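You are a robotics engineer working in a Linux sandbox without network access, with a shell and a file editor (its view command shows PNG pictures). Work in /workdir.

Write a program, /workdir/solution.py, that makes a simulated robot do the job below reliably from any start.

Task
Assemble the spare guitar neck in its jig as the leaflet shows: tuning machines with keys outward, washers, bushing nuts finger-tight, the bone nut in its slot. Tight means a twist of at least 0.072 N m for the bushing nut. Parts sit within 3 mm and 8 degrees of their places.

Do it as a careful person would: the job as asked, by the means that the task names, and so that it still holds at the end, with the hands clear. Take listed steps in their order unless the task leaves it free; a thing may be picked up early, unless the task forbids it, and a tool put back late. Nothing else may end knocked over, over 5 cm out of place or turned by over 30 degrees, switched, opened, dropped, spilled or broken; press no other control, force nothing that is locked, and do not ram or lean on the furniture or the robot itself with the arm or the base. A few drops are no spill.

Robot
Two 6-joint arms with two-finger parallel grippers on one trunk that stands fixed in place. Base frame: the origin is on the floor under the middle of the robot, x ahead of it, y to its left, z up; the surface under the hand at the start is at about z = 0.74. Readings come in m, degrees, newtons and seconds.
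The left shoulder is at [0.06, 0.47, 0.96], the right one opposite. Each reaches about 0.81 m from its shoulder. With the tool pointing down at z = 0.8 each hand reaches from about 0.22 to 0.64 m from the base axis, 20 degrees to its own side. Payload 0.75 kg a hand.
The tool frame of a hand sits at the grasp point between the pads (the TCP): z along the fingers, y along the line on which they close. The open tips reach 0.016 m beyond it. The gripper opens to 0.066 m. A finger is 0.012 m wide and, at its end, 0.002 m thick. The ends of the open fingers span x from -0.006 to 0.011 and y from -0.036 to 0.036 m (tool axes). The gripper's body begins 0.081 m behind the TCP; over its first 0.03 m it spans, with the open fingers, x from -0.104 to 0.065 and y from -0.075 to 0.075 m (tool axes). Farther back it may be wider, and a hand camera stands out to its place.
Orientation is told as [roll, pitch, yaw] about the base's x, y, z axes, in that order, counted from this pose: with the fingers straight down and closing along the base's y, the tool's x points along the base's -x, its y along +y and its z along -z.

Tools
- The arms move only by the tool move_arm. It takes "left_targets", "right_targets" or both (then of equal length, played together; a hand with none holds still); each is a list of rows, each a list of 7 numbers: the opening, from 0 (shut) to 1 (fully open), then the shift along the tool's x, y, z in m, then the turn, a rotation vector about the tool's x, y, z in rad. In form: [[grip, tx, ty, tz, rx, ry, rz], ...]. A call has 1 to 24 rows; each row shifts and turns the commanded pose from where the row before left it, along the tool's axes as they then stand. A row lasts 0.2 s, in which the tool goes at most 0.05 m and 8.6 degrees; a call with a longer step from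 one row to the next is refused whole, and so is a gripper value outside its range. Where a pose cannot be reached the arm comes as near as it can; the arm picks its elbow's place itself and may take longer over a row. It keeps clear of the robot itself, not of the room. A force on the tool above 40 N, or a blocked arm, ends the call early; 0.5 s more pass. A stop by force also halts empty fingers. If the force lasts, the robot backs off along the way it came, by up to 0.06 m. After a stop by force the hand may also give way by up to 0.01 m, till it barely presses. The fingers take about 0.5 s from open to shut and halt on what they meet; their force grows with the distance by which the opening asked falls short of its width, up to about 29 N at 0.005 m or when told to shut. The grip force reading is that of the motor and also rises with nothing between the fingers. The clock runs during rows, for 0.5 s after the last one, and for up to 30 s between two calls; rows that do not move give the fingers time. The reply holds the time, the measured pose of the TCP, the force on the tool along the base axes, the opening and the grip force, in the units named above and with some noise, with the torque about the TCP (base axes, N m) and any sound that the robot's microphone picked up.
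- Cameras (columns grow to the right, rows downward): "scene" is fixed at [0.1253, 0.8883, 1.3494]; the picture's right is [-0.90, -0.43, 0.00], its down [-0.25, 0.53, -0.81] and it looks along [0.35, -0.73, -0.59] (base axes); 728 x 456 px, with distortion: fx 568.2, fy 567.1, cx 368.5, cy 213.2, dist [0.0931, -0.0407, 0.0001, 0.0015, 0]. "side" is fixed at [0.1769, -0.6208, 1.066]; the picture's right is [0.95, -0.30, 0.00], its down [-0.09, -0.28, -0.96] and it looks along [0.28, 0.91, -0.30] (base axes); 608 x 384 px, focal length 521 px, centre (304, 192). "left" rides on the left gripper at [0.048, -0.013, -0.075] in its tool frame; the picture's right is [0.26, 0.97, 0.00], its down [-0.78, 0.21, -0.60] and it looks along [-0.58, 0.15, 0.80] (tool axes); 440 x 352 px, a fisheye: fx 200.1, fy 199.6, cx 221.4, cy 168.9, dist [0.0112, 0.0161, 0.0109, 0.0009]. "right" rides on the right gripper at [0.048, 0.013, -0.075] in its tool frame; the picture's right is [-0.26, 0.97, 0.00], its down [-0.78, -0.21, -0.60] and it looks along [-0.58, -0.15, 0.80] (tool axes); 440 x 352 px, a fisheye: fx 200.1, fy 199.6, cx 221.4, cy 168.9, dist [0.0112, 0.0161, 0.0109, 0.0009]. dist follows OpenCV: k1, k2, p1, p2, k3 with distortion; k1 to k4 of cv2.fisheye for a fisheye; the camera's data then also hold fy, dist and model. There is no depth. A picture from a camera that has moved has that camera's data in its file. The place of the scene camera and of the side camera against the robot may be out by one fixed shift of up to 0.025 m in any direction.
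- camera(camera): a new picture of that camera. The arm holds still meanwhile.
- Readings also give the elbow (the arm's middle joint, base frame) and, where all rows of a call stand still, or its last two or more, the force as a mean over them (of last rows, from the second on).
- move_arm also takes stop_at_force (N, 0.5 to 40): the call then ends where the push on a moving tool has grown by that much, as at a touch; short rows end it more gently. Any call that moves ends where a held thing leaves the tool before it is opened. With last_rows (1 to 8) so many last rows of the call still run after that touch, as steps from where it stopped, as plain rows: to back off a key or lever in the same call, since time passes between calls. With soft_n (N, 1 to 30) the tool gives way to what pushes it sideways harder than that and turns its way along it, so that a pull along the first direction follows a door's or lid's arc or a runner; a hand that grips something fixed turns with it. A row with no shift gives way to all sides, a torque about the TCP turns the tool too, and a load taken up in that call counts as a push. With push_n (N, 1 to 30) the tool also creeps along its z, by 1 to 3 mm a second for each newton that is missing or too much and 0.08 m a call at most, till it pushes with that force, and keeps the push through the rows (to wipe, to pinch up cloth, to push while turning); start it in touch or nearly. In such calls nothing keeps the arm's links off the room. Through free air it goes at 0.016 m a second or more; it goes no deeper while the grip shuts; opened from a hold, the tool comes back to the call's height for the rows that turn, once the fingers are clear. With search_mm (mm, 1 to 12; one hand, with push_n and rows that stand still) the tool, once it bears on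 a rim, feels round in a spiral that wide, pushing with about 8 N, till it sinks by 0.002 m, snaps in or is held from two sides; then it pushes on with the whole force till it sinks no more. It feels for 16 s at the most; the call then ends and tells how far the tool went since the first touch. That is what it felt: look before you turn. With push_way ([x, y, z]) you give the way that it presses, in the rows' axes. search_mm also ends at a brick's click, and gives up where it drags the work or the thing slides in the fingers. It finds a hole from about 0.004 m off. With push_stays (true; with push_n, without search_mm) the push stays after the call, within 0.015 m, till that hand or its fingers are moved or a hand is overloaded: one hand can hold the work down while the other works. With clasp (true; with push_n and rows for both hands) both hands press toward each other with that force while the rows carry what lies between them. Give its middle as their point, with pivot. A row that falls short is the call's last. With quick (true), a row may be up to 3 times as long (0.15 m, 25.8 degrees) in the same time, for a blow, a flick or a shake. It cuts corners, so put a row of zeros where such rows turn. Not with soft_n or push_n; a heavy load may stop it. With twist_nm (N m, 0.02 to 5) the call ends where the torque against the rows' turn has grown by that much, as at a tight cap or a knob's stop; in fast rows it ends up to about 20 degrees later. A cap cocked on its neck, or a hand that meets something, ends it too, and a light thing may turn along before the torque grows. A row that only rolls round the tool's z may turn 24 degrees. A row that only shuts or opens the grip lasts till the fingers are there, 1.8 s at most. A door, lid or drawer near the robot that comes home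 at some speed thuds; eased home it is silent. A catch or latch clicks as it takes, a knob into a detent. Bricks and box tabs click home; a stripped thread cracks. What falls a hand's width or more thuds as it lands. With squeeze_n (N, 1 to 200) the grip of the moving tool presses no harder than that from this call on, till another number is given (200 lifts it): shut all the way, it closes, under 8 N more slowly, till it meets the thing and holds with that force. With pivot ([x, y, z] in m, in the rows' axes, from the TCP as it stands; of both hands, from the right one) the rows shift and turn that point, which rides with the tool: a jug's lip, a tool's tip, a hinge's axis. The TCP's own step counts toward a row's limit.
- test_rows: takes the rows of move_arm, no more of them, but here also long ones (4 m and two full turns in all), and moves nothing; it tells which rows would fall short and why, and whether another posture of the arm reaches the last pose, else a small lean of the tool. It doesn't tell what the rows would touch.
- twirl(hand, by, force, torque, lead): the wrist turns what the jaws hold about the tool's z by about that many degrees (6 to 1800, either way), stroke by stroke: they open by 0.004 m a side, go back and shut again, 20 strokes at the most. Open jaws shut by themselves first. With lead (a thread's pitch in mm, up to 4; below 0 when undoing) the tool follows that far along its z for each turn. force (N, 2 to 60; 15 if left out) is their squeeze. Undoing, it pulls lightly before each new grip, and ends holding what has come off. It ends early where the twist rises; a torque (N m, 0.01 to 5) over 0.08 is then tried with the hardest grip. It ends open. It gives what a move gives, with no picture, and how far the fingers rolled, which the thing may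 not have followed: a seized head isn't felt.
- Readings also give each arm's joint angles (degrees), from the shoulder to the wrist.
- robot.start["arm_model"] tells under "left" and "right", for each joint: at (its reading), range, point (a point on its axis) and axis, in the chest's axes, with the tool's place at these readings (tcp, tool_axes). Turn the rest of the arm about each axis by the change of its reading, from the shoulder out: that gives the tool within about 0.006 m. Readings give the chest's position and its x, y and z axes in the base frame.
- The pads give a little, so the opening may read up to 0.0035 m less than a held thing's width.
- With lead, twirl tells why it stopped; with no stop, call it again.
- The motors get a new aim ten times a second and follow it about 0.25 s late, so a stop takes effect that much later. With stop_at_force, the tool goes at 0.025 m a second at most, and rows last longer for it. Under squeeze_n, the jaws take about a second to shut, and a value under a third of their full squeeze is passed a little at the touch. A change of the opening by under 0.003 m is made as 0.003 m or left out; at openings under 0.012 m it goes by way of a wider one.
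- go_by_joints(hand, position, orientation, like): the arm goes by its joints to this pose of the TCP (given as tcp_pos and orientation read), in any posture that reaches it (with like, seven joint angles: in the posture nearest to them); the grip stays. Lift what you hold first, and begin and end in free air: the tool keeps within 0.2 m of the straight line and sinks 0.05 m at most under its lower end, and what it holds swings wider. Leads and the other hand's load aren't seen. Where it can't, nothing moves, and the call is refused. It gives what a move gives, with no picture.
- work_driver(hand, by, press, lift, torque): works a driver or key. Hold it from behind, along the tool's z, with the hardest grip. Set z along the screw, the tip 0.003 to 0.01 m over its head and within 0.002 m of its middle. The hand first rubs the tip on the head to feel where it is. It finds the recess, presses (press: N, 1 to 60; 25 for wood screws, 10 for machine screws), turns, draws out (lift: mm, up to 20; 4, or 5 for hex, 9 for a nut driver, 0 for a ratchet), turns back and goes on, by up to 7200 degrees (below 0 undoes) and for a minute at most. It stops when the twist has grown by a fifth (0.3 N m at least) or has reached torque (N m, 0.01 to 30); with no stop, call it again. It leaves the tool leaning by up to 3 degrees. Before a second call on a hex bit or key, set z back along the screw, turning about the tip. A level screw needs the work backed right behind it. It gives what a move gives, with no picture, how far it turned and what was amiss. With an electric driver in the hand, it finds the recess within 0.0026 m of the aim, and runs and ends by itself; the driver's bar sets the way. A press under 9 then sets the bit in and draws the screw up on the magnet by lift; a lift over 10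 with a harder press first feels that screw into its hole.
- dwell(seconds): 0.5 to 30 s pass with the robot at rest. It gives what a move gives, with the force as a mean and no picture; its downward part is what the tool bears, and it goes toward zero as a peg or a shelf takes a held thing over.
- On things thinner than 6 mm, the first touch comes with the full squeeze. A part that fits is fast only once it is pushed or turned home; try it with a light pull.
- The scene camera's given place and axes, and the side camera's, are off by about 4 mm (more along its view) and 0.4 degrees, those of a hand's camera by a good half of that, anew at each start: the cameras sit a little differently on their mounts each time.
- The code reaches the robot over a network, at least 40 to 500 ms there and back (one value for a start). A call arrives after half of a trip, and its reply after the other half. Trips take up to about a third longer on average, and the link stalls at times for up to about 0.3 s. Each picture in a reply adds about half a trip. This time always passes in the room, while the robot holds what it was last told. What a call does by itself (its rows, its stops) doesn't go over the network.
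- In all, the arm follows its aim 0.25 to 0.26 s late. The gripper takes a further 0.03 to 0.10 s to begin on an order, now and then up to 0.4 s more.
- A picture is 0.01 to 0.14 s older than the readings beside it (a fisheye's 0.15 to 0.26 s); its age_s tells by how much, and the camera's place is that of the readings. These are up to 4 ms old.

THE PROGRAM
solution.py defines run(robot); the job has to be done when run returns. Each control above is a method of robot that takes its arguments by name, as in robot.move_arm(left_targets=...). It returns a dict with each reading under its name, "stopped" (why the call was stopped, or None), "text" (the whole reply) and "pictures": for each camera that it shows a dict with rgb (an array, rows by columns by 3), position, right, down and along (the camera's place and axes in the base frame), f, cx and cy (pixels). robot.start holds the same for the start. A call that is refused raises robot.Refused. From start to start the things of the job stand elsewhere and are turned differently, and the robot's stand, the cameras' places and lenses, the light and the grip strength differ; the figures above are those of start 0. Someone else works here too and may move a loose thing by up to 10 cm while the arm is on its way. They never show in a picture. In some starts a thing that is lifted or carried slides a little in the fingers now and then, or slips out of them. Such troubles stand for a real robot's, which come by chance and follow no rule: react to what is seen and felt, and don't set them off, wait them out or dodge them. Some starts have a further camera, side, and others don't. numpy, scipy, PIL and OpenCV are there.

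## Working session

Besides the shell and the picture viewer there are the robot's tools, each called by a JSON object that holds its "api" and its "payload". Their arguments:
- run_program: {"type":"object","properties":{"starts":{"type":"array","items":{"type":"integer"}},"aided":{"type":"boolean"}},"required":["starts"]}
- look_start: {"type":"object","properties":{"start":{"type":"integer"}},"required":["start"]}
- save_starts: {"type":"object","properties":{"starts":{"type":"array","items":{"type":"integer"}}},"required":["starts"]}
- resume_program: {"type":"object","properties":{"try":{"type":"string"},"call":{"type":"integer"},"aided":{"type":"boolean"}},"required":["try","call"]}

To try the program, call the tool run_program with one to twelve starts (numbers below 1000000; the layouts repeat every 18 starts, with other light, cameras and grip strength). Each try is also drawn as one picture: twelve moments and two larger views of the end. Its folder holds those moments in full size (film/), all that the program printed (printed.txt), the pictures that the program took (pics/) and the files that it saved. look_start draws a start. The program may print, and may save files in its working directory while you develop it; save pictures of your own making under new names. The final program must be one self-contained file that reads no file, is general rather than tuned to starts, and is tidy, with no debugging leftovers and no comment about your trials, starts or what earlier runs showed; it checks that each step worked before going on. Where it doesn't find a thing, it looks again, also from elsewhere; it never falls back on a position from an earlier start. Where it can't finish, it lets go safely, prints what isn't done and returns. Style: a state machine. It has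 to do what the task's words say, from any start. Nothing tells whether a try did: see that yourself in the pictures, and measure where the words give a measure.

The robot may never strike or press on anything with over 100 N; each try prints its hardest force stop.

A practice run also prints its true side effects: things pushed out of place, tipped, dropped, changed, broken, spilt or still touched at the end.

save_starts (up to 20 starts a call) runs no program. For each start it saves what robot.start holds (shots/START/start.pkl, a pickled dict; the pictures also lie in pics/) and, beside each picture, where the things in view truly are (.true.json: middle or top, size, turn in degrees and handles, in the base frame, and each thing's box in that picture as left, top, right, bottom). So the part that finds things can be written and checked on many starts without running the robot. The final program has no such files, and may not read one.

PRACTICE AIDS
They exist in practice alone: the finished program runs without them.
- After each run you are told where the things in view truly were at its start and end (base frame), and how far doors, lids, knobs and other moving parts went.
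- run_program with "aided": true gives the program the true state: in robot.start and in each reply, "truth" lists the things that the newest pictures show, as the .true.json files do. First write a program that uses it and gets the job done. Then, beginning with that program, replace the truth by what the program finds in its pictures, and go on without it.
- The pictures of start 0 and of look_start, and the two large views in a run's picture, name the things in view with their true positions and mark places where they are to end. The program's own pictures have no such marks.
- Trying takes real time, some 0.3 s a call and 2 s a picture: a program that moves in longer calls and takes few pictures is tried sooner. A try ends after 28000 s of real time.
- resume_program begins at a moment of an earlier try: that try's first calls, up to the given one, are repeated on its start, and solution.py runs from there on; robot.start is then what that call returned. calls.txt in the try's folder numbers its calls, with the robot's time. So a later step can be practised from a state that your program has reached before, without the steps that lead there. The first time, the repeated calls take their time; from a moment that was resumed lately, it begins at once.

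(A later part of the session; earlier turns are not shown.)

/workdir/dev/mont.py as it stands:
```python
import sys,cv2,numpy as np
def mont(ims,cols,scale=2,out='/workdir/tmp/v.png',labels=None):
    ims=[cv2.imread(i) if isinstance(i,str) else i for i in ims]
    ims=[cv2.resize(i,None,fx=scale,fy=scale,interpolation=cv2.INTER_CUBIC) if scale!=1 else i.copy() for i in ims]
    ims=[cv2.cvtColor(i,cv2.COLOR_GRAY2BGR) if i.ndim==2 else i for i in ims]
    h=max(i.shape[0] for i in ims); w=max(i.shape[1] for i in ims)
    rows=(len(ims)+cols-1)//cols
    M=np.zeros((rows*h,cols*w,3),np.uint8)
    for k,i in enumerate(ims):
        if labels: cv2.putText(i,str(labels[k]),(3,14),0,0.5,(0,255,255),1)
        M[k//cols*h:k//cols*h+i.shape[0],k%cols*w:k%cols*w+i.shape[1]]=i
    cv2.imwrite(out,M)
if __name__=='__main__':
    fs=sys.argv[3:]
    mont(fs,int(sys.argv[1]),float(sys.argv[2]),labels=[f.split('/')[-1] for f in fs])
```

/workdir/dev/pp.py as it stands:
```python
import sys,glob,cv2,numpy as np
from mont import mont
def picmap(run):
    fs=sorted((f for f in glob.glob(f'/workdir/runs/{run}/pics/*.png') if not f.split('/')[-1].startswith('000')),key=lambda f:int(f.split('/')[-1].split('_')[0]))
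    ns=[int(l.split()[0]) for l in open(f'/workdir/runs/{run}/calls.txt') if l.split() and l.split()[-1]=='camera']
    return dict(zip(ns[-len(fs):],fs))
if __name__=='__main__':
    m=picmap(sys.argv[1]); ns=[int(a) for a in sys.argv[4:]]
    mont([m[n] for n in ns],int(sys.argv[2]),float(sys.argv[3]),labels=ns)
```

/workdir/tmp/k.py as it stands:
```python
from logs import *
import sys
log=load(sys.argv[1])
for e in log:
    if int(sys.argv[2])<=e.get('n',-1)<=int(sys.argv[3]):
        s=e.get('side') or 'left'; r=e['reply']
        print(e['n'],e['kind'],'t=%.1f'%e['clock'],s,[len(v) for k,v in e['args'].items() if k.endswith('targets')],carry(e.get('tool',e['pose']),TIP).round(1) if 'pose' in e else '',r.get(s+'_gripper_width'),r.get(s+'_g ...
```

```bash
cd /workdir; dev/py tmp/k.py 056_start1 282 313; dev/py tmp/k.py 056_start2 372 387;  dev/py tmp/k.py 056_start7 66 92; grep -h "fetch tuning machine \[ *-7[6-9]\|fetch tuning machine \[ *-8" runs/052_*/debug.txt | head -20; dev/py dev/pp.py 056_start1 2 2 286 288
```

```text
282 move_arm t=503.9 left [5] [-76.2  46.1  34.7] 0.0298 0.0 [-0.1, 2.3, -3.2] []
283 move_arm t=509.8 left [24]  0.0298 0.1 [5.0, -2.6, -0.3] []
284 move_arm t=510.8 left [2] [-217.1  414.   175.2] 0.0298 0.1 [5.5, -3.2, -0.2] []
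285 move_arm t=515.4 right [19] [-79.5  44.7  46.9] 0.0298 0.0 [1.9, 3.0, 2.1] []
286 camera t=515.4 right [] [-79.8  44.5  47.2] None None None []
287 move_arm t=517.6 right [5] [-78.   43.9  22.3] 0.0298 0.0 [1.8, 2.9, 2.5] []
288 camera t=517.6 right [] [-78.   43.9  22.2] None None None []
289 go_by_joints t=519.1 right [] [-80.1  43.2  20.7] 0.0298 0.1 [12.2, 13.3, -4.2] []
290 move_arm t=520.0 right [1] [-80.1  43.2  20.9] 0.0298 0.0 [10.9, 12.5, -4.3] []
291 go_by_joints t=520.9 right [] [-79.   42.5  15. ] 0.0298 0.0 [-7.6, -10.2, 2.8] []
292 move_arm t=521.8 right [1] [-78.7  42.4  15. ] 0.0298 0.0 [-7.3, -9.4, 3.0] []
293 go_by_joints t=522.7 right [] [-77.8  42.4   9.1] 0.03 0.9 [-12.5, -16.6, 4.8] []
294 move_arm t=523.6 right [1] [-77.8  42.4   9.1] 0.03 0.8 [-0.6, -3.7, 5.9] []
295 go_by_joints t=524.6 right [] [-79.9  44.   21.5] 0.0298 0.2 [10.8, 13.5, -3.2] []
296 move_arm t=525.5 right [1] [-80.2  43.7  21. ] 0.0298 0.0 [11.4, 13.8, -3.0] []
297 go_by_joints t=526.5 right [] [-80.3  42.3  13.9] 0.0298 0.1 [-8.9, -11.8, 2.6] []
298 move_arm t=527.3 right [1] [-80.   43.   13.4] 0.0298 0.1 [-9.3, -12.8, 2.1] []
299 go_by_joints t=528.3 right [] [-78.8  42.2   9. ] 0.03 0.9 [-11.1, -15.6, 5.9] []
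300 move_arm t=529.1 right [1] [-78.8  42.3   9. ] 0.03 0.7 [-10.2, -15.5, 5.2] []
301 go_by_joints t=530.1 right [] [-80.2  43.9  21.7] 0.0298 0.1 [11.0, 13.4, -4.0] []
302 move_arm t=531.0 right [1] [-80.4  43.7  21.5] 0.0298 0.0 [11.2, 13.2, -4.5] []
303 go_by_joints t=531.9 right [] [-80.3  42.8  14.2] 0.0298 0.0 [-10.3, -12.9, 2.4] []
304 move_arm t=532.8 right [1] [-80.5  43.6  13.6] 0.0298 0.1 [-9.1, -12.9, 1.9] []
305 go_by_joints t=533.7 right [] [-78.9  42.1   9.1] 0.03 0.9 [-11.6, -15.3, 5.0] []
306 move_arm t=534.6 right [1] [-78.8  42.2   9.1] 0.03 1.0 [-11.5, -15.8, 5.5] []
307 go_by_joints t=535.6 right [] [-80.4  43.8  21.5] 0.0298 0.1 [11.0, 13.8, -3.3] []
308 move_arm t=536.5 right [1] [-81.1  44.3  22. ] 0.0298 0.1 [10.6, 13.8, -3.5] []
309 go_by_joints t=537.5 right [] [-80.6  43.1  13.9] 0.0298 0.1 [-9.7, -12.9, 2.1] []
310 move_arm t=538.4 right [1] [-80.8  43.5  14.1] 0.0298 0.0 [-9.6, -12.6, 2.6] []
311 go_by_joints t=539.3 right [] [-78.7  42.4   9. ] 0.03 1.4 [-12.5, -15.7, 6.1] []
312 move_arm t=540.2 right [1] [-78.8  42.5   9. ] 0.03 1.2 [-10.9, -16.0, 6.0] []
313 move_arm t=541.3 left [2] [-218.7  415.3  174.9] 0.0298 0.0 [1.5, -2.1, -0.4] []
372 move_arm t=686.6 left [24]  0.0298 0.1 [9.5, -12.8, -3.3] []
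373 move_arm t=691.0 left [18] [-54.8 158.7  48.7] 0.0298 0.1 [2.4, -1.2, 2.6] []
374 camera t=691.0 left [] [-54.5 158.6  48.7] None None None []
375 move_arm t=693.2 left [5] [-54.1 158.9  24.1] 0.0298 0.0 [-4.5, 6.7, 2.9] []
376 camera t=693.2 left [] [-53.7 158.9  23.9] None None None []
377 go_by_joints t=694.5 left [] [-56.2 158.4  16.1] 0.0298 0.0 [-7.3, 8.5, 3.2] []
378 move_arm t=695.5 left [1] [-56.  158.4  15.9] 0.0298 0.1 [-5.9, 7.8, 2.9] []
379 go_by_joints t=696.4 left [] [-55.9 157.2   9.4] 0.0298 0.1 [0.2, 1.7, 3.3] []
380 move_arm t=697.3 left [1] [-56.4 157.7   8.9] 0.0298 0.1 [-2.4, 1.3, 4.9] []
381 go_by_joints t=698.3 left [] [-56.1 159.2  21.2] 0.0298 0.0 [0.6, -0.4, -4.9] []
382 move_arm t=699.2 left [1] [-56.1 158.6  21.7] 0.0298 0.0 [-0.1, -0.2, -4.0] []
383 go_by_joints t=700.1 left [] [-54.3 158.7  16.2] 0.0298 0.1 [1.0, -1.7, 1.9] []
384 move_arm t=701.1 left [1] [-54.5 159.6  15.3] 0.0298 0.1 [-0.1, -1.0, 2.5] []
385 go_by_joints t=702.0 left [] [-55.  158.6  10.4] 0.0293 0.0 [-7.3, 7.1, 6.9] []
386 move_arm t=702.9 left [1] [-55.2 158.7  10.5] 0.0294 0.0 [-9.6, 11.0, 6.2] []
387 move_arm t=704.0 left [2] [-55.2 158.6  10.5] 0.0293 0.3 [-8.5, 10.1, 6.3] []
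66 move_arm t=133.1 left [17] [ 51.  182.3  49.9] 0.0182 0.0 [2.5, -0.6, 3.7] []
67 camera t=133.1 left [] [ 51.4 182.1  49.5] None None None []
68 move_arm t=135.2 left [5] [ 51.2 184.4  22.3] 0.0182 0.1 [-3.3, 2.2, 1.8] []
69 camera t=135.2 left [] [ 51.7 184.3  23.2] None None None []
70 go_by_joints t=136.4 left [] [ 52.1 184.4  16.2] 0.0182 0.0 [-9.0, 5.2, 2.7] []
71 move_arm t=137.1 left [1] [ 52.2 184.2  16.1] 0.0182 0.1 [-9.5, 4.6, 1.1] []
72 go_by_joints t=138.0 left [] [ 52.1 182.6  14.4] 0.0182 0.0 [-11.6, 5.9, 6.8] []
73 move_arm t=138.8 left [1] [ 52.2 182.6  14.4] 0.0182 0.4 [-10.9, 6.3, 7.5] []
74 go_by_joints t=139.7 left [] [ 50.9 183.3  24. ] 0.0182 0.1 [10.1, -6.0, -3.7] []
75 move_arm t=140.5 left [1] [ 50.8 183.7  23.7] 0.0182 0.0 [8.6, -4.3, -3.9] []
76 go_by_joints t=141.4 left [] [ 51.5 185.5  17.3] 0.0182 0.1 [-9.3, 4.4, 1.9] []
77 move_arm t=142.1 left [1] [ 51.5 185.2  17.3] 0.0182 0.1 [-10.3, 6.0, 2.9] []
78 go_by_joints t=143.0 left [] [ 52.3 183.1  14.3] 0.0182 0.0 [-10.7, 5.3, 4.9] []
79 move_arm t=143.7 left [1] [ 52.7 182.9  14.3] 0.0182 0.0 [-11.5, 6.4, 7.4] []
80 go_by_joints t=144.7 left [] [ 51.4 183.2  23.6] 0.0182 0.3 [9.8, -6.2, -4.6] []
81 move_arm t=145.4 left [1] [ 51.3 183.4  23.6] 0.0182 0.0 [9.5, -6.5, -4.9] []
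82 go_by_joints t=146.3 left [] [ 51.1 185.5  17. ] 0.0182 0.2 [-8.8, 5.7, 3.0] []
83 move_arm t=147.0 left [1] [ 51.2 185.4  17. ] 0.0182 0.2 [-9.6, 5.4, 2.7] []
84 go_by_joints t=147.9 left [] [ 51.7 183.1  14.1] 0.0182 0.1 [-11.8, 6.8, 7.9] []
85 move_arm t=148.6 left [1] [ 52. 183.  14.] 0.0182 0.0 [-11.0, 6.5, 7.7] []
86 go_by_joints t=149.6 left [] [ 50.9 184.1  24.3] 0.0182 0.0 [9.4, -5.7, -4.2] []
87 move_arm t=150.3 left [1] [ 50.9 184.5  24.3] 0.0182 0.2 [9.7, -6.2, -3.7] []
88 go_by_joints t=151.2 left [] [ 50.8 184.6  17.5] 0.0182 0.0 [-9.2, 5.4, 2.2] []
89 move_arm t=152.0 left [1] [ 51.3 184.1  16.9] 0.0182 0.0 [-9.4, 5.9, 3.1] []
90 go_by_joints t=152.8 left [] [ 51.1 182.9  14.6] 0.0182 0.0 [-12.0, 6.7, 6.5] []
91 move_arm t=153.6 left [1] [ 51.4 182.7  14.5] 0.0182 0.2 [-12.0, 5.6, 7.1] []
92 move_arm t=154.5 left [2] [ 51.8 182.7  14.4] 0.0184 0.1 [-11.6, 6.1, 6.8] []
410 fetch tuning machine [-84.2 340.    0. ] 0 (-23.0, 0.0) left 40 None
111 fetch tuning machine [-77.8 499.   -0. ] 0 (23.0, 0.0) left -16 [-66.  68.]
351 fetch tuning machine [-77.6 354.2  -0. ] 0 (-23.0, -40.0) left 0 [-66.  92.]
208 fetch tuning machine [-85.2 422.6   0. ] 0 (23.0, -40.0) left -24 [-66. -28.]
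88 fetch tuning machine [-76.2 502.8   0. ] 0 (23.0, 40.0) left -28 None
136 fetch tuning machine [-78.4  -5.    0. ] 0 (23.0, 0.0) right 24 None
86 fetch tuning machine [-78.1 264.4  -0. ] 0 (23.0, 40.0) right 32 None
184 fetch tuning machine [-82.8 560.2   0. ] 0 (23.0, 0.0) left 0 [-66. 164.]
```

View /workdir/tmp/v.png

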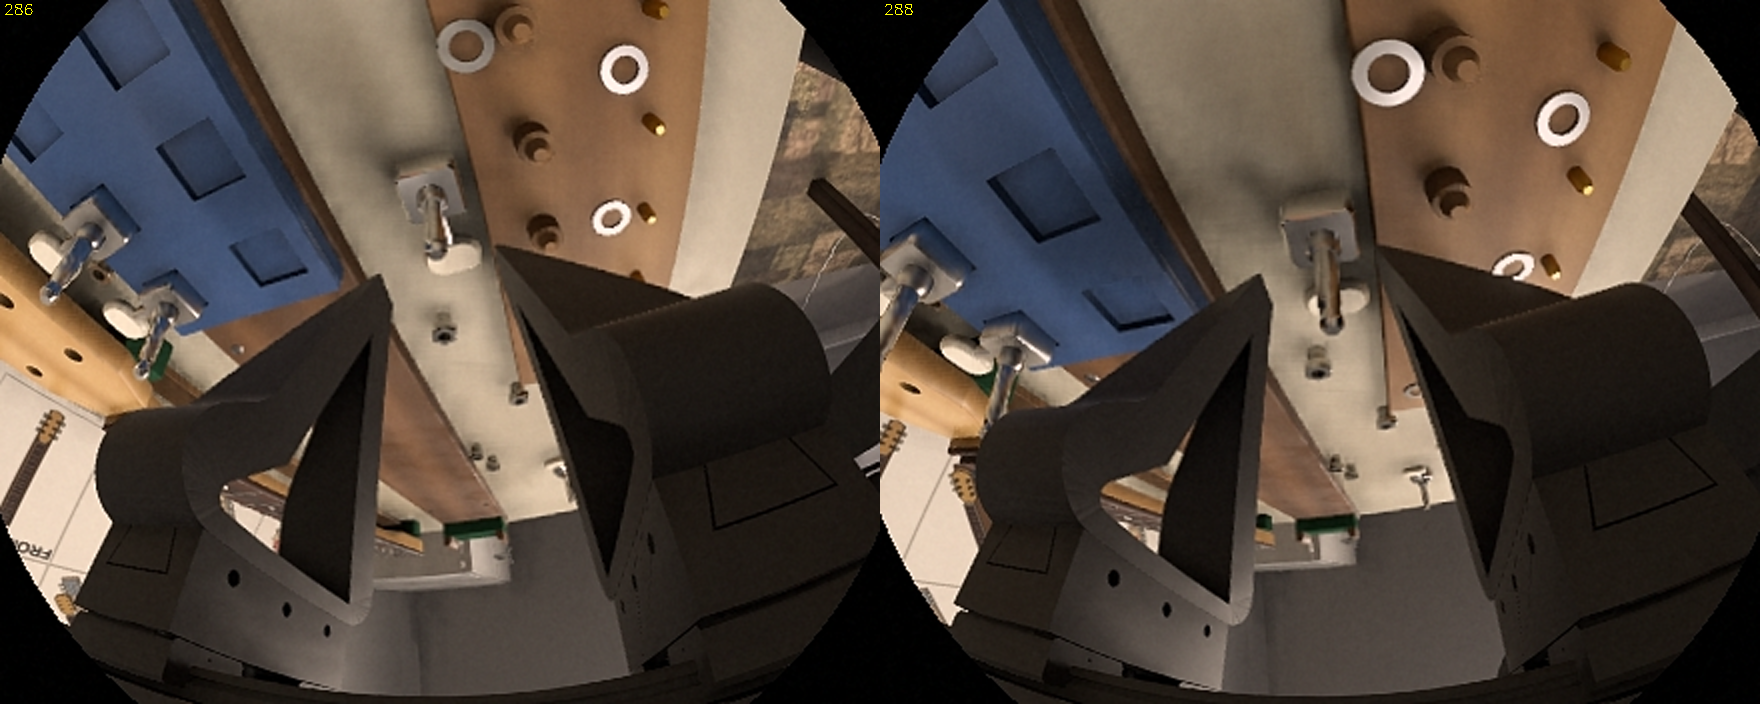

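```bash
cd /workdir; for s in 4 12; do echo "=== $s"; grep -v " sight \| landed\| picked\|== state" runs/056_start$s/debug.txt | sed -n '10,200p' | grep -v "^6[0-9] found" | cut -c1-130 | head -90; done
```

```text
=== 4
64 fetch aside bushing nut [ 54.5 137.2  -0. ] 0 left 12 [-66. 140.] 12
67 rivals [(153, 0), (99, 180)]
82 in hand [-0.1 -0.1 -0.1 -0.  -0.   0. ] 130 131
84 in hand [-0.1 -0.1 -0.1  0.   0.  -0. ] 147 148
88 put down [-66.1 139.8   0. ] 0 [-0.1 -0.1  0. ]
90 fetch tuning machine [-75.4 501.8  -0. ] 0 (23.0, 40.0) left -28 None
102 in hand [ 0.1  0.1  0.  -0.   0.  -0. ] 108 121
105 in hand [ 0.5 -0.1  0.  -0.  -0.   0. ] 100 110
112 seat [ 3.9 -0.4  4. ] 1.0 0.3
115 in hand [-0.3  0.  -0.  -0.  -0.   0. ] 108 122
122 seat [ 2.8 -0.5  3.4] 0.8 0.2
125 in hand [ 0.  -0.2  0.  -0.  -0.   0. ] 97 97
132 seat [-0.5  0.1  0.9] 0.2 -0.0
136 machine (23.0, 40.0) [-0.7  0.2 -0.2] 2.8 -0.3
136 fetch tuning machine [-103.5  595.5    0. ] 0 (23.0, 0.0) left 0 [-66.  92.]
148 in hand [ 0.   0.1 -0.   0.  -0.  -0. ] 123 131
151 in hand [ 0.   0.2 -0.   0.   0.  -0. ] 127 130
155 put down [-66.3  92.   -0.3] 0 [-0.3 -0.  -0.3]
157 fetch tuning machine [-66.3  92.    0. ] 0 (23.0, 0.0) right 32 None
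169 in hand [-0.  -0.2 -0.1 -0.   0.   0. ] 81 85
172 in hand [ 0.   0.2  0.   0.  -0.   0. ] 69 78
179 seat [-0.2  0.1  1.2] 0.2 -0.1
183 machine (23.0, 0.0) [-0.6  0.9 -0.4] 2.8 -1.1
183 fetch tuning machine [-76.3 354.9   0. ] 0 (23.0, -40.0) left 16 [-78.  -4.]
195 in hand [ 0.9  0.  -0.8 -0.  -0.   0. ] 98 98
198 in hand [ 0.1  0.3 -0.1 -0.  -0.  -0. ] 101 105
202 put down [-79.1  -5.2  -0.3] 0 [-1.1 -1.3 -0.3]
204 fetch tuning machine [-79.1  -5.3   0. ] 0 (23.0, -40.0) right 12 None
225 TROUBLE machines Trouble('the fingers do not get down round a tuning machine')
234 found tuning machine [40.8 45.2 -0. ] 0 100
234 fetch tuning machine [-75.2 188.9   0. ] 0 (23.0, -40.0) left -24 [-66. -28.]
247 in hand [-0. -0.  0.  0. -0. -0.] 89 96
249 in hand [-0.   0.1  0.   0.   0.  -0. ] 106 106
255 put down [-67.  -28.5  -0.6] 0 [-1.  -0.5 -0.6]
257 fetch tuning machine [-67.  -28.5   0. ] 0 (23.0, -40.0) right 12 None
270 in hand [ 0.5 -0.2  0.4  0.   0.  -0. ] 112 116
273 TROUBLE machines Trouble('the fingers have lost a tuning machine')
281 found tuning machine [-32.8  89.7  19.8] 90 125
281 fetch tuning machine [-158.6  320.6    0. ] 0 (23.0, -40.0) left 20 [-78. -28.]
294 in hand [ 0.1 -0.3 -0.1 -0.  -0.  -0. ] 82 82
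297 in hand [ 0.  -0.1 -0.   0.  -0.   0. ] 101 103
319 put down [-79.7 -26.3  -1. ] 0 [-1.7  1.7 -1. ]
321 fetch tuning machine [-79.7 -26.3   0. ] 0 (23.0, -40.0) right 16 None
324 rivals [(72, 0), (76, 90), (74, 90), (76, 138)]
324 fetch tuning machine [-160.5  267.3   -0. ] 0 (23.0, -40.0) left -4 [-198.   44.]
336 TROUBLE machines Trouble('the fingers have lost a tuning machine')
344 found tuning machine [-94.3  48.2  40.1] 138 122
344 TROUBLE machines Trouble('no tuning machine can be reached')
346 TROUBLE machines Trouble('no tuning machine can be reached')
=== 12
64 fetch aside bushing nut [-58.  -20.9  -0. ] 0 right 0 [-66. -76.] 0
66 rivals [(124, 0), (87, 180)]
83 in hand [ 0.4 -0.1  0.2 -0.  -0.  -0. ] 102 118
85 in hand [-0.5 -0.  -0.2  0.   0.   0. ] 100 110
89 put down [-65.4 -76.3  -0.5] 0 [ 0.5 -0.3 -0.5]
91 fetch aside bushing nut [-61.6  26.1  -0. ] 0 left 8 [-66.  92.] 8
94 rivals [(135, 0), (101, 180)]
105 in hand [ 0.7 -0.2  0.4  0.  -0.  -0. ] 122 123
107 in hand [ 0.  -0.1  0.  -0.  -0.   0. ] 99 103
111 put down [-65.6  90.2   0.2] 0 [ 0.4 -1.8  0.2]
113 fetch aside bushing nut [ 77.5 111.3  -0. ] 0 left 36 [-66. 188.] 36
115 rivals [(121, 0), (106, 180), (83, 90)]
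124 in hand [ 0.  -0.2  0.1  0.  -0.  -0. ] 115 111
128 in hand [-0.   0.2 -0.   0.   0.  -0. ] 149 151
132 put down [-64.9 186.7   0.3] 0 [ 1.1 -1.3  0.4]
134 fetch tuning machine [-185.7  354.7    0. ] 0 (23.0, 40.0) left -32 None
145 in hand [ 0.3  0.   0.   0.  -0.  -0. ] 102 104
148 in hand [-0.3  0.1 -0.   0.  -0.   0. ] 123 128
155 seat [-0.1  0.2 -0.4] 0.1 -0.1
159 machine (23.0, 40.0) [-0.5 -0.3 -0. ] 2.9 0.5
159 fetch tuning machine [-55.5 149.3  -0. ] 0 (23.0, 0.0) left -12 [-66.  -4.]
171 in hand [ 0.6  0.4  0.2 -0.  -0.  -0. ] 52 53
175 in hand [-0.   0.1  0.   0.   0.  -0. ] 55 55
185 put down [-66.   -4.6  -0.6] 0 [-0.1 -0.7 -0.6]
187 fetch tuning machine [-66.   -4.6   0. ] 0 (23.0, 0.0) right 32 None
200 in hand [ 0.2  0.   0.3  0.  -0.   0. ] 82 85
203 in hand [ 0.3 -0.1  0.5 -0.   0.   0. ] 69 70
210 seat [-1.2  0.5  1.1] 0.2 -0.3
214 machine (23.0, 0.0) [0.5 0.6 0.3] 4.3 -0.8
214 fetch tuning machine [-175.6  586.5    0. ] 0 (23.0, -40.0) left 8 [-78.  20.]
227 in hand [ 0.4 -0.1 -0.3 -0.  -0.   0. ] 80 85
231 in hand [-0.   0.2  0.  -0.   0.   0. ] 118 131
235 put down [-78.9  18.8  -0.4] 0 [-0.9 -1.2 -0.4]
237 fetch tuning machine [-78.9  18.8   0. ] 0 (23.0, -40.0) right 16 None
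264 TROUBLE machines Trouble('the fingers do not get down round a tuning machine')
273 found tuning machine [-104.3  217.3   32.4] 138 103
273 fetch tuning machine [-136.8  469.1    0. ] 0 (23.0, -40.0) left 8 [-78.  20.]
276 rivals []
276 TROUBLE machines Trouble('a tuning machine is not where it was')
285 found tuning machine [-135.   548.1    0. ] 0 104
285 fetch tuning machine [-101.9  525.5    0. ] 0 (23.0, -40.0) left 8 [-78.  20.]
297 in hand [ 0.1  0.1 -0.1 -0.  -0.  -0. ] 95 105
300 in hand [-0.1  0.   0.1 -0.   0.  -0. ] 109 115
322 put down [-78.1  19.4   6.4] 1 [-0.2 -0.6  6.4]
324 fetch tuning machine [-78.1  19.4   0. ] 0 (23.0, -40.0) right -12 None
328 fetch tuning machine [-81.8  22.7  -0.2] 0 (23.0, -40.0) right 16 None
331 fetch tuning machine [-85.7  24.3  -0.2] 0 (23.0, -40.0) right -12 None
360 TROUBLE machines Trouble('the fingers do not get down round a tuning machine')
370 found tuning machine [ 31.6 -24.6  54.4] 138 125
370 fetch aside tuning machine [ 31.6 -24.6  54.4] 138 right -36 [ -70. -100.] 48
374 rivals []
374 TROUBLE machines Trouble('a tuning machine is not where it was')
384 found tuning machine [-35.3  63.6  19.8] 90 87
384 fetch tuning machine [-108.1  290.3   -0. ] 0 (23.0, -40.0) left 0 [-78.  44.]
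396 in hand [ 0.3  0.4  0.1 -0.  -0.   0. ] 121 115
399 in hand [ 0.8 -0.1  0.4  0.   0.  -0. ] 81 102
421 put down [-77.7  43.2   6.5] 1 [ 0.3 -0.8  6.5]
423 fetch tuning machine [-77.7  43.2   0. ] 0 (23.0, -40.0) right 16 None
429 fetch tuning machine [-77.5  45.3   0.9] 0 (23.0, -40.0) right -16 None
453 in hand [-0.3 -0.2 -0.1 -0.   9.9  0. ] 115 115
458 in hand [-0.1  0.1 -0.  -0.   0.   0. ] 103 104
465 seat [-0.1  0.1 -3.4] 0.1 -0.1
469 machine (23.0, -40.0) [-2.6 -0.3  0.2] 10.6 -0.1
479 machine (23.0, 0.0) [0.3 0.1 0.3] 4.8 0.5
479 machine (23.0, 40.0) [-0.4  0.  -0.5] 0.7 0.5
479 machine (23.0, -40.0) [-1.5  0.   0.2] 8.2 -1.4
479 TROUBLE machines Trouble('a tuning machine does not stand flat in its pocket')
```

```bash
cd /workdir; for s in 7 13; do echo "=== $s"; grep "found bush\|fetch\|TROUBLE\|neck \|rivals" runs/056_start$s/debug.txt | cut -c1-130 | head -130; done
```

```text
=== 7
64 found bushing nut [-143.4  -29.8    7.7] 0 183
64 found bushing nut [-169.9  373.7    0. ] 0 165
64 found bushing nut [-45.2 -97.4  -0. ] 0 133
64 found bushing nut [ 50.8 184.4   0. ] 0 118
64 found bushing nut [-53.8 297.7   0. ] 0 100
64 fetch aside bushing nut [ 50.8 184.4   0. ] 0 left 24 [-66. 188.] 24
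67 rivals [(146, 0), (100, 180), (101, 90)]
91 TROUBLE machines Trouble('the fingers do not get down round a bushing nut')
100 found bushing nut [ 51.5 186.   -0. ] 0 128
100 fetch aside bushing nut [ 51.5 186.   -0. ] 0 left 20 [-66. 188.] 20
102 rivals [(142, 0), (114, 180), (80, 90)]
121 fetch tuning machine [-107.9  278.4   -0. ] 0 (23.0, 40.0) left -32 None
156 fetch tuning machine [-72.1 548.6  -0. ] 0 (23.0, 0.0) left 24 [-66. -28.]
183 fetch tuning machine [-66.1 -29.    0. ] 0 (23.0, 0.0) right 32 None
216 fetch tuning machine [-53.9  46.7  -0. ] 0 (23.0, -40.0) left 28 [-66.  68.]
238 fetch tuning machine [-66.8  68.    0. ] 0 (23.0, -40.0) right 20 None
270 fetch tuning machine [-112.5  394.6    0. ] 0 (-23.0, 40.0) left -16 None
296 fetch tuning machine [-115.1  551.8   -0. ] 0 (-23.0, 0.0) left 12 [-66.  68.]
318 fetch tuning machine [-65.8  67.1   0. ] 0 (-23.0, 0.0) left 36 None
344 fetch tuning machine [-81.  470.5  -0. ] 0 (-23.0, -40.0) left 0 [-66.  92.]
366 fetch tuning machine [-66.9  91.3   0. ] 0 (-23.0, -40.0) right -24 None
422 neck [116.   -0.2  -9.3] [ 0.  -0.1 -0.1] [ 94 102  66  93  81 110]
435 neck [114.7  -0.1  -4.4] [ 0.  -1.2 -0.1] [ 94 103   0   1  17  94]
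440 neck [115.2   1.1  -2.1] [-0.2  0.7  0.1] [ 94 101  61  95   6 108]
447 neck [115.9   0.3  36.6] [ 0.5 -0.9 -0.1] [ 94 105  54  65  64  92]
453 neck [-3.7  1.3 40.9] [ 1.5  1.3 -0.3] [ 78 101  62 101 114 149]
459 neck [-1.5  1.3 33.9] [ 1.7  0.7 -0.1] [ 74  91 131 160   0   1]
465 neck [-5.3  1.1 41.4] [ 1.4  0.7 -0.2] [ 76 101  56  97 132 152]
471 neck [ 0.4 -0.5 33.5] [1.7 0.5 0.3] [ 63  88 136 160  60  82]
477 neck [-1.   2.  17.5] [ 1.8  0.2 -0.1] [ 81  91  47  66 124 149]
483 neck [ 0.9  0.1 10.2] [1.4 0.1 0.1] [ 88  99 112 149   0   1]
490 neck [-1.6  0.6  5.7] [-0.1 -0.  -0.1] [ 90 103  51  64 131 154]
496 neck [-0.1 -0.   2.2] [ 0.8  0.  -0.1] [ 96 106 130 151  49  64]
502 neck [-0.1  1.   1.8] [ 0.7  0.1 -0.1] [ 93 105  49  66 133 145]
511 neck [-0.   0.3  0.8] [ 0.1  0.4 -0.2] [ 67  83 138 148  51  62]
521 neck heights [0.8 1.4]
521 fetch washer [-103.   102.2   12.3] 35 (23.0, 40.0) left -15 None
545 fetch washer [-114.2   -3.4   16. ] 0 (23.0, 0.0) right 20 None
574 fetch washer [-142.1   28.8    7.7] 0 (23.0, -40.0) right 0 None
591 TROUBLE washers Trouble('the fingers have missed a washer')
601 found bushing nut [100.6  45.7   5.2] 90 112
601 fetch washer [-142.3   33.4    7.7] 0 (23.0, -40.0) right 0 None
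638 fetch washer [-139.5  144.7    7.7] 0 (-23.0, 40.0) left 0 None
667 fetch washer [-142.5  110.8    7.7] 0 (-23.0, 0.0) left 0 None
697 fetch washer [-100.7  -36.     7.7] 0 (-23.0, -40.0) right 0 None
716 TROUBLE washers Stopped('stopped in row 3 (right hand): the held thing left the tool; the commanded pose is now the measured o
724 fetch washer [-100.6  -34.6    7.7] 0 (-23.0, -40.0) right 0 None
755 fetch bushing nut [-169.9  373.7    0. ] 0 (23.0, 40.0) left 24 None
758 rivals [(164, 0), (129, 180), (107, 90)]
779 fetch bushing nut [-45.2 -97.4  -0. ] 0 (23.0, -40.0) right 16 None
782 rivals [(129, 0), (116, 180)]
810 fetch bushing nut [-65.7 187.1   0. ] 0 (-23.0, 40.0) left 12 None
813 rivals [(126, 0), (107, 180)]
839 fetch bushing nut [-53.8 297.7   0. ] 0 (-23.0, 0.0) left 20 None
841 rivals [(138, 0), (89, 180), (74, 90)]
864 fetch bushing nut [-143.4  -29.8    7.7] 0 (-23.0, -40.0) right 4 None
867 rivals [(199, 0), (135, 180), (99, 90)]
895 TROUBLE nuts Trouble('no bushing nut can be brought to its place')
897 TROUBLE nuts Trouble('no bushing nut can be brought to its place')
899 TROUBLE nuts Trouble('no bushing nut can be brought to its place')
901 TROUBLE nuts Trouble('no bushing nut can be brought to its place')
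903 TROUBLE nuts Trouble('no bushing nut can be brought to its place')
=== 13
65 found bushing nut [-112.8  218.1    0. ] 0 153
65 found bushing nut [-191.5   11.6   -0. ] 0 149
65 found bushing nut [-142.1 -164.4   -0. ] 0 144
65 found bushing nut [ 68.  282.8  12. ] 180 117
65 found bushing nut [-102.   262.9    0. ] 0 116
65 found bushing nut [-71.9 169.7  12. ] 180 106
65 fetch tuning machine [-160.3  511.9   -0. ] 0 (23.0, 40.0) left 0 [-66. 116.]
86 fetch tuning machine [-66.8 115.6   0. ] 0 (23.0, 40.0) right 0 None
118 fetch tuning machine [-113.3  447.1    0. ] 0 (23.0, 0.0) left 4 [-66. 116.]
133 TROUBLE machines Trouble('the fingers have lost a tuning machine')
142 fetch tuning machine [-66.7 151.9   0. ] 0 (23.0, 0.0) right -16 None
175 fetch tuning machine [-57.3 416.9   0. ] 0 (23.0, -40.0) left 0 [-66. 116.]
199 fetch tuning machine [-66.4 114.3   0. ] 0 (23.0, -40.0) right 20 None
226 fetch tuning machine [-189.1  367.4   -0. ] 0 (-23.0, 40.0) left 0 [-66. 116.]
247 fetch tuning machine [-66.3 115.1   0. ] 0 (-23.0, 40.0) right 0 None
273 fetch aside tuning machine [-54.8  -6.4  -0. ] 0 right 0 [ -66. -100.] 0
292 fetch tuning machine [ -66.5 -100.5    0. ] 0 (-23.0, 0.0) right -16 None
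320 fetch tuning machine [-139.3  267.     0. ] 0 (-23.0, -40.0) left 4 [-66. 116.]
344 fetch tuning machine [-66.9 114.9   0. ] 0 (-23.0, -40.0) right -16 None
416 neck [116.3  -0.4  -9.5] [ 0.1  0.  -0.1] [108 115  60  94  69 110]
429 neck [114.6  -1.   -0.6] [ 0.2  0.6 -0.5] [112 114   0   1  19  95]
434 neck [114.3  -0.4  -0.3] [ 0.2  1.2 -0.6] [106 111  18  92  10 109]
434 TROUBLE neck Trouble('the neck is not where it should be')
460 neck [113.8   0.1  -9.6] [ 0.1 -0.3 -0.1] [103 113  62  97  72 107]
473 neck [112.7   1.2  -3.9] [0.4 1.  0.1] [108 113   0   1  18  94]
478 neck [112.3   2.   -3.1] [0.2 1.7 0.1] [110 113   0   1  13 110]
478 TROUBLE neck Trouble('the neck is not where it should be')
504 neck [114.5   1.3  -9.6] [0.1 0.1 0.1] [105 111  67  98  73 113]
517 neck [117.7   2.9   2.7] [-0.3  0.2  0.3] [108 112   0   1  47  94]
523 neck [110.2   2.4  33.2] [ 0.6  0.3 -0.3] [101 112  68  92  17  65]
529 neck [-2.8  2.5 40.2] [ 1.8  0.4 -0.2] [ 97 107 105 148  53 101]
536 neck [ 0.1  0.  31.9] [1.7 0.8 0.3] [ 93 101  49  83 109 160]
542 neck [-1.   1.3 15.8] [ 1.9  0.3 -0. ] [ 89  95 100 156  27  64]
548 neck [-1.   2.1  8. ] [ 1.4  0.1 -0.2] [100 112  45  70  92 152]
554 neck [0.3 0.5 2.3] [0.4 0.2 0.3] [104 114  88 152  40  64]
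563 neck [0.4 0.8 1. ] [ 0.2 -0.   0.2] [ 53 113  53  68  96 147]
573 neck heights [0.9 0.8]
573 fetch washer [-140.4  -42.2    7.7] 0 (23.0, 40.0) right 0 None
596 fetch washer [-141.8   69.3    7.7] 0 (23.0, 0.0) right 0 None
624 fetch washer [-114.2   32.1   16. ] 0 (23.0, -40.0) right 0 None
646 fetch washer [-103.8  143.9   12.3] 35 (-23.0, 40.0) left -11 None
677 fetch washer [-114.3   -3.8   16. ] 0 (-23.0, 0.0) right 0 None
700 fetch washer [-136.6 -101.3   12.3] 35 (-23.0, -40.0) right -19 None
703 rivals []
703 TROUBLE washers Trouble('a washer is not where it was')
712 fetch washer [-114.4  104.5   16. ] 0 (-23.0, -40.0) right 0 None
735 fetch bushing nut [-112.8  218.1    0. ] 0 (23.0, 40.0) right 16 None
737 rivals [(157, 0), (120, 180), (99, 90)]
771 fetch bushing nut [-191.5   11.6   -0. ] 0 (23.0, 0.0) right 0 None
773 rivals [(175, 0), (131, 180)]
799 fetch bushing nut [-142.1 -164.4   -0. ] 0 (23.0, -40.0) right 0 None
801 rivals [(124, 0), (118, 180)]
821 fetch bushing nut [-102.   262.9    0. ] 0 (-23.0, 40.0) left 28 None
824 rivals [(150, 0), (109, 180), (87, 90)]
852 fetch aside bushing nut [ 68.  282.8  12. ] 180 left -36 [-116.  346.] 48
855 rivals [(150, 0), (143, 180)]
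875 fetch aside bushing nut [-116.   345.8    5.2] 90 left -36 [-115.  355.] 48
878 rivals []
899 fetch bushing nut [-114.3  355.8    0. ] 0 (-23.0, 0.0) left 36 None
902 rivals [(162, 0), (109, 180), (79, 90)]
930 fetch aside bushing nut [-71.9 169.7  12. ] 180 left -36 [-146.  245.] 48
933 rivals [(141, 0), (132, 180)]
933 fetch aside bushing nut [-79.  169.5  12. ] 180 left -36 [-146.  245.] 48
935 rivals [(135, 0), (118, 180)]
974 fetch aside bushing nut [-145.8  244.7    5.2] 90 left -36 [-150.  237.] 48
977 rivals []
977 TROUBLE nuts Trouble('a bushing nut is not where it was')
987 found bushing nut [-169.9   30.6   12.9] 90 95
987 fetch aside bushing nut [-169.9   30.6   12.9] 90 right -4 [-57.  88.] -4
990 rivals []
990 fetch aside bushing nut [-176.3   31.5   12.9] 90 right 0 [-57.  96.] 0
993 rivals []
993 TROUBLE nuts Trouble('a bushing nut is not where it was')
1003 found bushing nut [36.  62.9 49.3] 90 114
1003 fetch aside bushing nut [36.  62.9 49.3] 90 left 40 [-120.  219.] 40
1006 rivals [(91, 90)]
1006 TROUBLE nuts Trouble('no bushing nut can be brought to its place')
1008 TROUBLE nuts Trouble('no bushing nut can be brought to its place')
1010 TROUBLE nuts Trouble('no bushing nut can be brought to its place')
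```

```bash
cd /workdir; dev/py tmp/k.py 056_start4 268 276;dev/py tmp/k.py 056_start4 332 339; dev/py tmp/k.py 056_start13 129 136;  dev/py tmp/k.py 056_start7 713 719; grep -h "dropped" runs/056_start*/debug.txt | cut -c1-130 | sort -k4,4 -s | awk '{$1="";$2="";print}'
```

```text
268 move_arm t=531.7 right [3] [-67.9 -27.8   5.1] 0.0187 32.2 [-8.8, -12.4, 2.5] []
269 move_arm t=533.6 right [5] [-66.8 -27.2  22.6] 0.0187 31.5 [12.3, 13.4, -4.6] []
270 camera t=533.6 right [] [-66.9 -27.   23.3] None None None []
271 move_arm t=540.0 left [24]  0.0338 0.0 [1.6, -1.2, -1.1] []
272 move_arm t=542.4 right [8] [ 22.3 -39.9  38. ] 0.0043 31.1 [2.0, 2.5, 1.9] []
273 camera t=542.4 right [] [ 22.5 -40.   37.5] None None None []
274 move_arm t=544.1 left [2] [-230.3  410.9  173.8] 0.0338 0.1 [2.4, -1.8, -0.1] []
275 move_arm t=545.3 right [2] [ 22.6 -40.6  36.9] 0.0043 32.5 [-0.4, 1.7, 2.0] []
276 move_arm t=546.9 right [3] [ 21.9 -41.5  35.7] 0.0382 0.0 [-6.0, -5.4, 1.8] []
332 go_by_joints t=674.8 left [] [-160.   268.2    4.7] 0.0378 0.1 [-5.6, 3.1, 2.7] []
333 move_arm t=675.8 left [1] [-159.9  267.9    4.7] 0.0378 0.1 [-6.1, 3.2, 2.8] []
334 move_arm t=677.4 left [3] [-160.   267.7    4.8] 0.0187 32.0 [-4.7, 2.3, 2.1] []
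335 move_arm t=679.1 left [5] [-158.   266.4   20.8] 0.0043 32.1 [2.1, -2.0, -5.3] []
336 camera t=679.1 left [] [-158.   266.4   20.7] None None None []
337 move_arm t=680.8 left [2] [-157.7  266.4   21. ] 0.0043 31.8 [1.3, -2.5, -4.3] []
338 move_arm t=682.4 left [3] [-157.2  266.5   21.7] 0.0382 0.1 [1.7, -1.7, -4.6] []
339 move_arm t=684.2 left [5] [-157.1  267.    51.3] 0.0382 0.0 [-0.5, 0.7, -5.0] []
129 move_arm t=249.7 left [5] [-113.4  445.6   19.4] 0.019 20.0 [-0.4, -2.6, -5.3] []
130 camera t=249.7 left [] [-113.3  445.6   19.3] None None None []
131 move_arm t=256.0 left [24]  0.0044 19.7 [-8.0, 11.0, 1.4] []
132 move_arm t=258.1 left [7] [-65.9 113.6  24.5] 0.0043 20.1 [1.6, -2.3, 5.3] []
133 camera t=258.1 left [] [-66.2 113.5  24.7] None None None []
134 move_arm t=259.8 left [2] [-66.2 113.2  24.4] 0.0044 19.8 [0.9, -1.9, 4.4] []
135 move_arm t=261.3 left [3] [-67.7 115.6  19.8] 0.0384 0.1 [-0.4, -0.8, 3.0] []
136 move_arm t=263.3 left [6] [-68.1 116.7  49.2] 0.0384 0.1 [-1.0, 0.2, -4.9] []
713 go_by_joints t=1128.6 right [] [-99.7 -35.6   8.7] 0.0211 0.0 [4.5, 3.0, -1.8] []
714 move_arm t=1130.0 right [3] [-99.9 -35.5   9.5] 0.0142 32.8 [0.0, -1.1, 0.8] []
715 move_arm t=1131.5 left [5]  0.0214 0.0 [2.3, 0.4, 1.2] ['stopped in row 3 (right hand): the held thing left the tool; the commanded pose is now the measured one']
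716 go_by_joints t=1132.3 right [] [-99.9 -36.8  23.3] 0.0 24.9 [-5.3, -5.8, 0.0] []
717 move_arm t=1133.3 left [2] [-232.7  409.6  173.1] 0.0214 0.0 [0.8, 0.5, -0.4] []
718 move_arm t=1134.3 right [2] [-99.7 -36.6  23.6] 0.0 25.1 [-4.5, -5.2, 0.3] []
719 move_arm t=1135.7 right [3] [-99.2 -36.3  23.9] 0.021 0.0 [0.3, 0.0, -0.7] []
  12 bone nut [ -70.8 -106.1] h 61.5 -> [([-22.0, -103.0, 2.0], 90)]
  12 bone nut [ -40.1 -159.3] h 53.0 -> [([-41.0, -137.0, 5.0], 0)]
  12 bone nut [-65.9 -54.1] h 44.2 -> [([-83.0, -47.0, 8.0], 88)]
  12 bone nut [ -81.6 -160.5] h 43.7 -> [([-85.0, -152.0, 2.0], 90)]
  11 bone nut [ -80. -149.3] h 64.3 -> [([-90.0, -168.0, 5.0], 0)]
  12 bone nut [ -48.6 -145.6] h 40.8 -> [([-52.0, -170.0, 2.0], 90)]
  6 bushing nut [-89.5 -80.3] h 47.5 -> [([87.0, 280.0, 6.0], 0)]
  7 bushing nut [-29. -44.4] h 72.1 -> [([87.0, 280.0, 6.0], 0)]
  8 bushing nut [-68.9 174.9] h 46.3 -> [([87.0, 280.0, 6.0], 0)]
  9 bushing nut [-69.3 145.8] h 62.9 -> [([-55.0, 147.0, 6.0], 0)]
  6 bushing nut [ 12.7 -68.4] h 66.5 -> [([62.0, 327.0, 6.0], 0)]
  7 bushing nut [ -87.5 -126.7] h 36.3 -> [([-126.0, 308.0, 6.0], 0)]
  8 bushing nut [ -7.4 -85.6] h 47.6 -> [([-126.0, 308.0, 6.0], 0)]
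  10 bushing nut [-65.6 175. ] h 29.0 -> [([-61.0, 194.0, 6.0], 0)]
  11 bushing nut [-92.5 310.9] h 53.3 -> [([-79.0, 309.0, 6.0], 0)]
  6 bushing nut [-121.2 535.4] h 39.7 -> [([52.0, 340.0, 6.0], 0)]
  7 bushing nut [-70.3 508.3] h 70.1 -> [([52.0, 340.0, 6.0], 0)]
  8 bushing nut [ 20.6 132.9] h 60.3 -> [([10.0, 114.0, 18.0], 0)]
  11 bushing nut [-129.6 342.1] h 43.7 -> [([-138.0, 326.0, 6.0], 180)]
  6 bushing nut [-30.6 48.5] h 52.6 -> [([-114.0, -143.0, 6.0], 0)]
  7 bushing nut [-77.8 258. ] h 26.4 -> [([-88.0, 306.0, 6.0], 0)]
  8 bushing nut [-142.8 -138. ] h 63.0 -> [([-144.0, -139.0, 6.0], 0)]
  9 bushing nut [ 23.1 509.4] h 51.6 -> [([66.0, 507.0, 6.0], 180)]
  10 bushing nut [-96.6 352.3] h 39.7 -> [([66.0, 507.0, 6.0], 180)]
  11 bushing nut [-74. -30.2] h 32.8 -> [([-144.0, -139.0, 6.0], 0)]
  6 bushing nut [ 22.3 530.5] h 51.6 -> [([91.0, 115.0, 6.0], 0)]
  7 bushing nut [-67.8 -55. ] h 73.1 -> [([-82.0, -68.0, 6.0], 0)]
  8 bushing nut [-129.9 -126.1] h 33.2 -> [([-82.0, -68.0, 6.0], 0)]
  9 bushing nut [-27.1 500.7] h 65.9 -> [([91.0, 115.0, 6.0], 0)]
  6 bushing nut [-93.2 107. ] h 57.7 -> [([52.0, 156.0, 6.0], 0)]
  7 bushing nut [-121.9 345. ] h 67.3 -> [([-94.0, 283.0, 6.0], 0)]
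  8 bushing nut [-18.3 422.2] h 40.6 -> [([-21.0, 403.0, 18.0], 0)]
  9 bushing nut [-45.3 218.1] h 50.9 -> [([52.0, 156.0, 6.0], 0)]
  10 bushing nut [-107.5 225.3] h 53.3 -> [([-103.0, 241.0, 6.0], 0)]
  11 bushing nut [-139.4 505.5] h 50.0 -> [([-21.0, 403.0, 18.0], 0)]
  0 tuning machine [ -3.6 476.3] h 55.3 -> [([-16.0, 493.0, 32.0], 0)]
  1 tuning machine [ 5.4 205.3] h 40.0 -> [([7.0, 207.0, 32.0], 0)]
  3 tuning machine [-66.6 310.4] h 57.5 -> [([-94.0, 307.0, 11.0], 90)]
  4 tuning machine [-122.6 243.8] h 41.9 -> [([-79.0, 210.0, 11.0], 90)]
  5 tuning machine [-130.7 264.9] h 29.2 -> [([-124.0, 276.0, 20.0], 0)]
  0 tuning machine [ 6.6 248.3] h 38.1 -> [([-14.0, 229.0, 32.0], 0)]
  1 tuning machine [ 0.5 128.7] h 27.5 -> [([19.0, 160.0, 32.0], 0)]
  2 tuning machine [-126.2 474. ] h 68.3 -> [([-124.0, 463.0, 20.0], 0)]
  3 tuning machine [ 4. 231.4] h 44.3 -> [([24.0, 246.0, 32.0], 0)]
  4 tuning machine [-69.7 234.2] h 31.3 -> [([-66.0, 228.0, 20.0], 0)]
  5 tuning machine [ -4.7 327.8] h 39.8 -> [([6.0, 354.0, 32.0], 0)]
  0 tuning machine [-67.8 367.9] h 64.2 -> [([-94.0, 391.0, 20.0], 0)]
  1 tuning machine [-128.9 394.1] h 37.9 -> [([-135.0, 403.0, 20.0], 0)]
  2 tuning machine [-67. 375.4] h 68.4 -> [([-85.0, 361.0, 20.0], 0)]
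  3 tuning machine [-49.6 171.8] h 35.5 -> [([-68.0, 195.0, 20.0], 0)]
  4 tuning machine [-38.2 261. ] h 70.9 -> [([-61.0, 296.0, 20.0], 0)]
  5 tuning machine [-148.6 292. ] h 68.9 -> [([-133.0, 288.0, 20.0], 0)]
  0 tuning machine [-79.6 187.2] h 46.5 -> [([-57.0, 186.0, 20.0], 0)]
  1 tuning machine [-16.5 337.2] h 35.9 -> [([-6.0, 365.0, 32.0], 0)]
  2 tuning machine [-135.6 514. ] h 56.2 -> [([-137.0, 518.0, 20.0], 0)]
  3 tuning machine [-93.1 191.8] h 52.7 -> [([-95.0, 159.0, 28.0], 0)]
  4 tuning machine [-53.5 494. ] h 51.6 -> [([-56.0, 490.0, 20.0], 0)]
  5 tuning machine [-118.4 368.7] h 49.8 -> [([-131.0, 372.0, 20.0], 0)]
  0 tuning machine [ 26.2 413.7] h 64.3 -> [([23.0, 415.0, 32.0], 0)]
  1 tuning machine [-111.4 203.7] h 73.5 -> [([-111.0, 258.0, 8.0], 104)]
  2 tuning machine [-66.1 473.7] h 63.4 -> [([-34.0, 478.0, 32.0], 0)]
  3 tuning machine [-133.1 228.2] h 40.7 -> [([-141.0, 258.0, 20.0], 0)]
  4 tuning machine [-65.5 419.5] h 28.0 -> [([-54.0, 473.0, 14.0], 76)]
  5 tuning machine [-75.9 168.9] h 48.8 -> [([-59.0, 142.0, 20.0], 0)]
  0 tuning machine [ -9.1 531.1] h 74.3 -> [([-4.0, 535.0, 51.0], 0)]
  2 tuning machine [-109.4 388.8] h 50.5 -> [([-127.0, 391.0, 20.0], 0)]
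  4 tuning machine [ 17.6 366.8] h 41.0 -> [([22.0, 373.0, 32.0], 0)]
  5 tuning machine [-12. 301.1] h 65.0 -> [([-1.0, 291.0, 32.0], 0)]
  13 washer [-148.7 440.5] h 74.1 -> [([-162.0, 444.0, 1.0], 0)]
  14 washer [ 25.1 459.7] h 66.1 -> [([39.0, 457.0, 13.0], 0)]
  14 washer [ -84.2 -165.1] h 64.4 -> [([-101.0, -157.0, 1.0], 0)]
  14 washer [-37.1 120.4] h 72.0 -> [([-28.0, 113.0, 13.0], 0)]
  13 washer [-82.3 525.3] h 43.5 -> [([-69.0, 529.0, 1.0], 0)]
  14 washer [-130.5 335.7] h 28.0 -> [([-117.0, 350.0, 1.0], 0)]
  12 washer [-41.8 -80.5] h 40.0 -> [([-52.0, -65.0, 1.0], 0)]
  13 washer [-78.8 251.5] h 70.2 -> [([-77.0, 233.0, 1.0], 0)]
  13 washer [-115.1 500.8] h 43.2 -> [([-128.0, 513.0, 7.0], 54)]
  14 washer [-91.8 281. ] h 64.6 -> [([-111.0, 259.0, 1.0], 0)]
```

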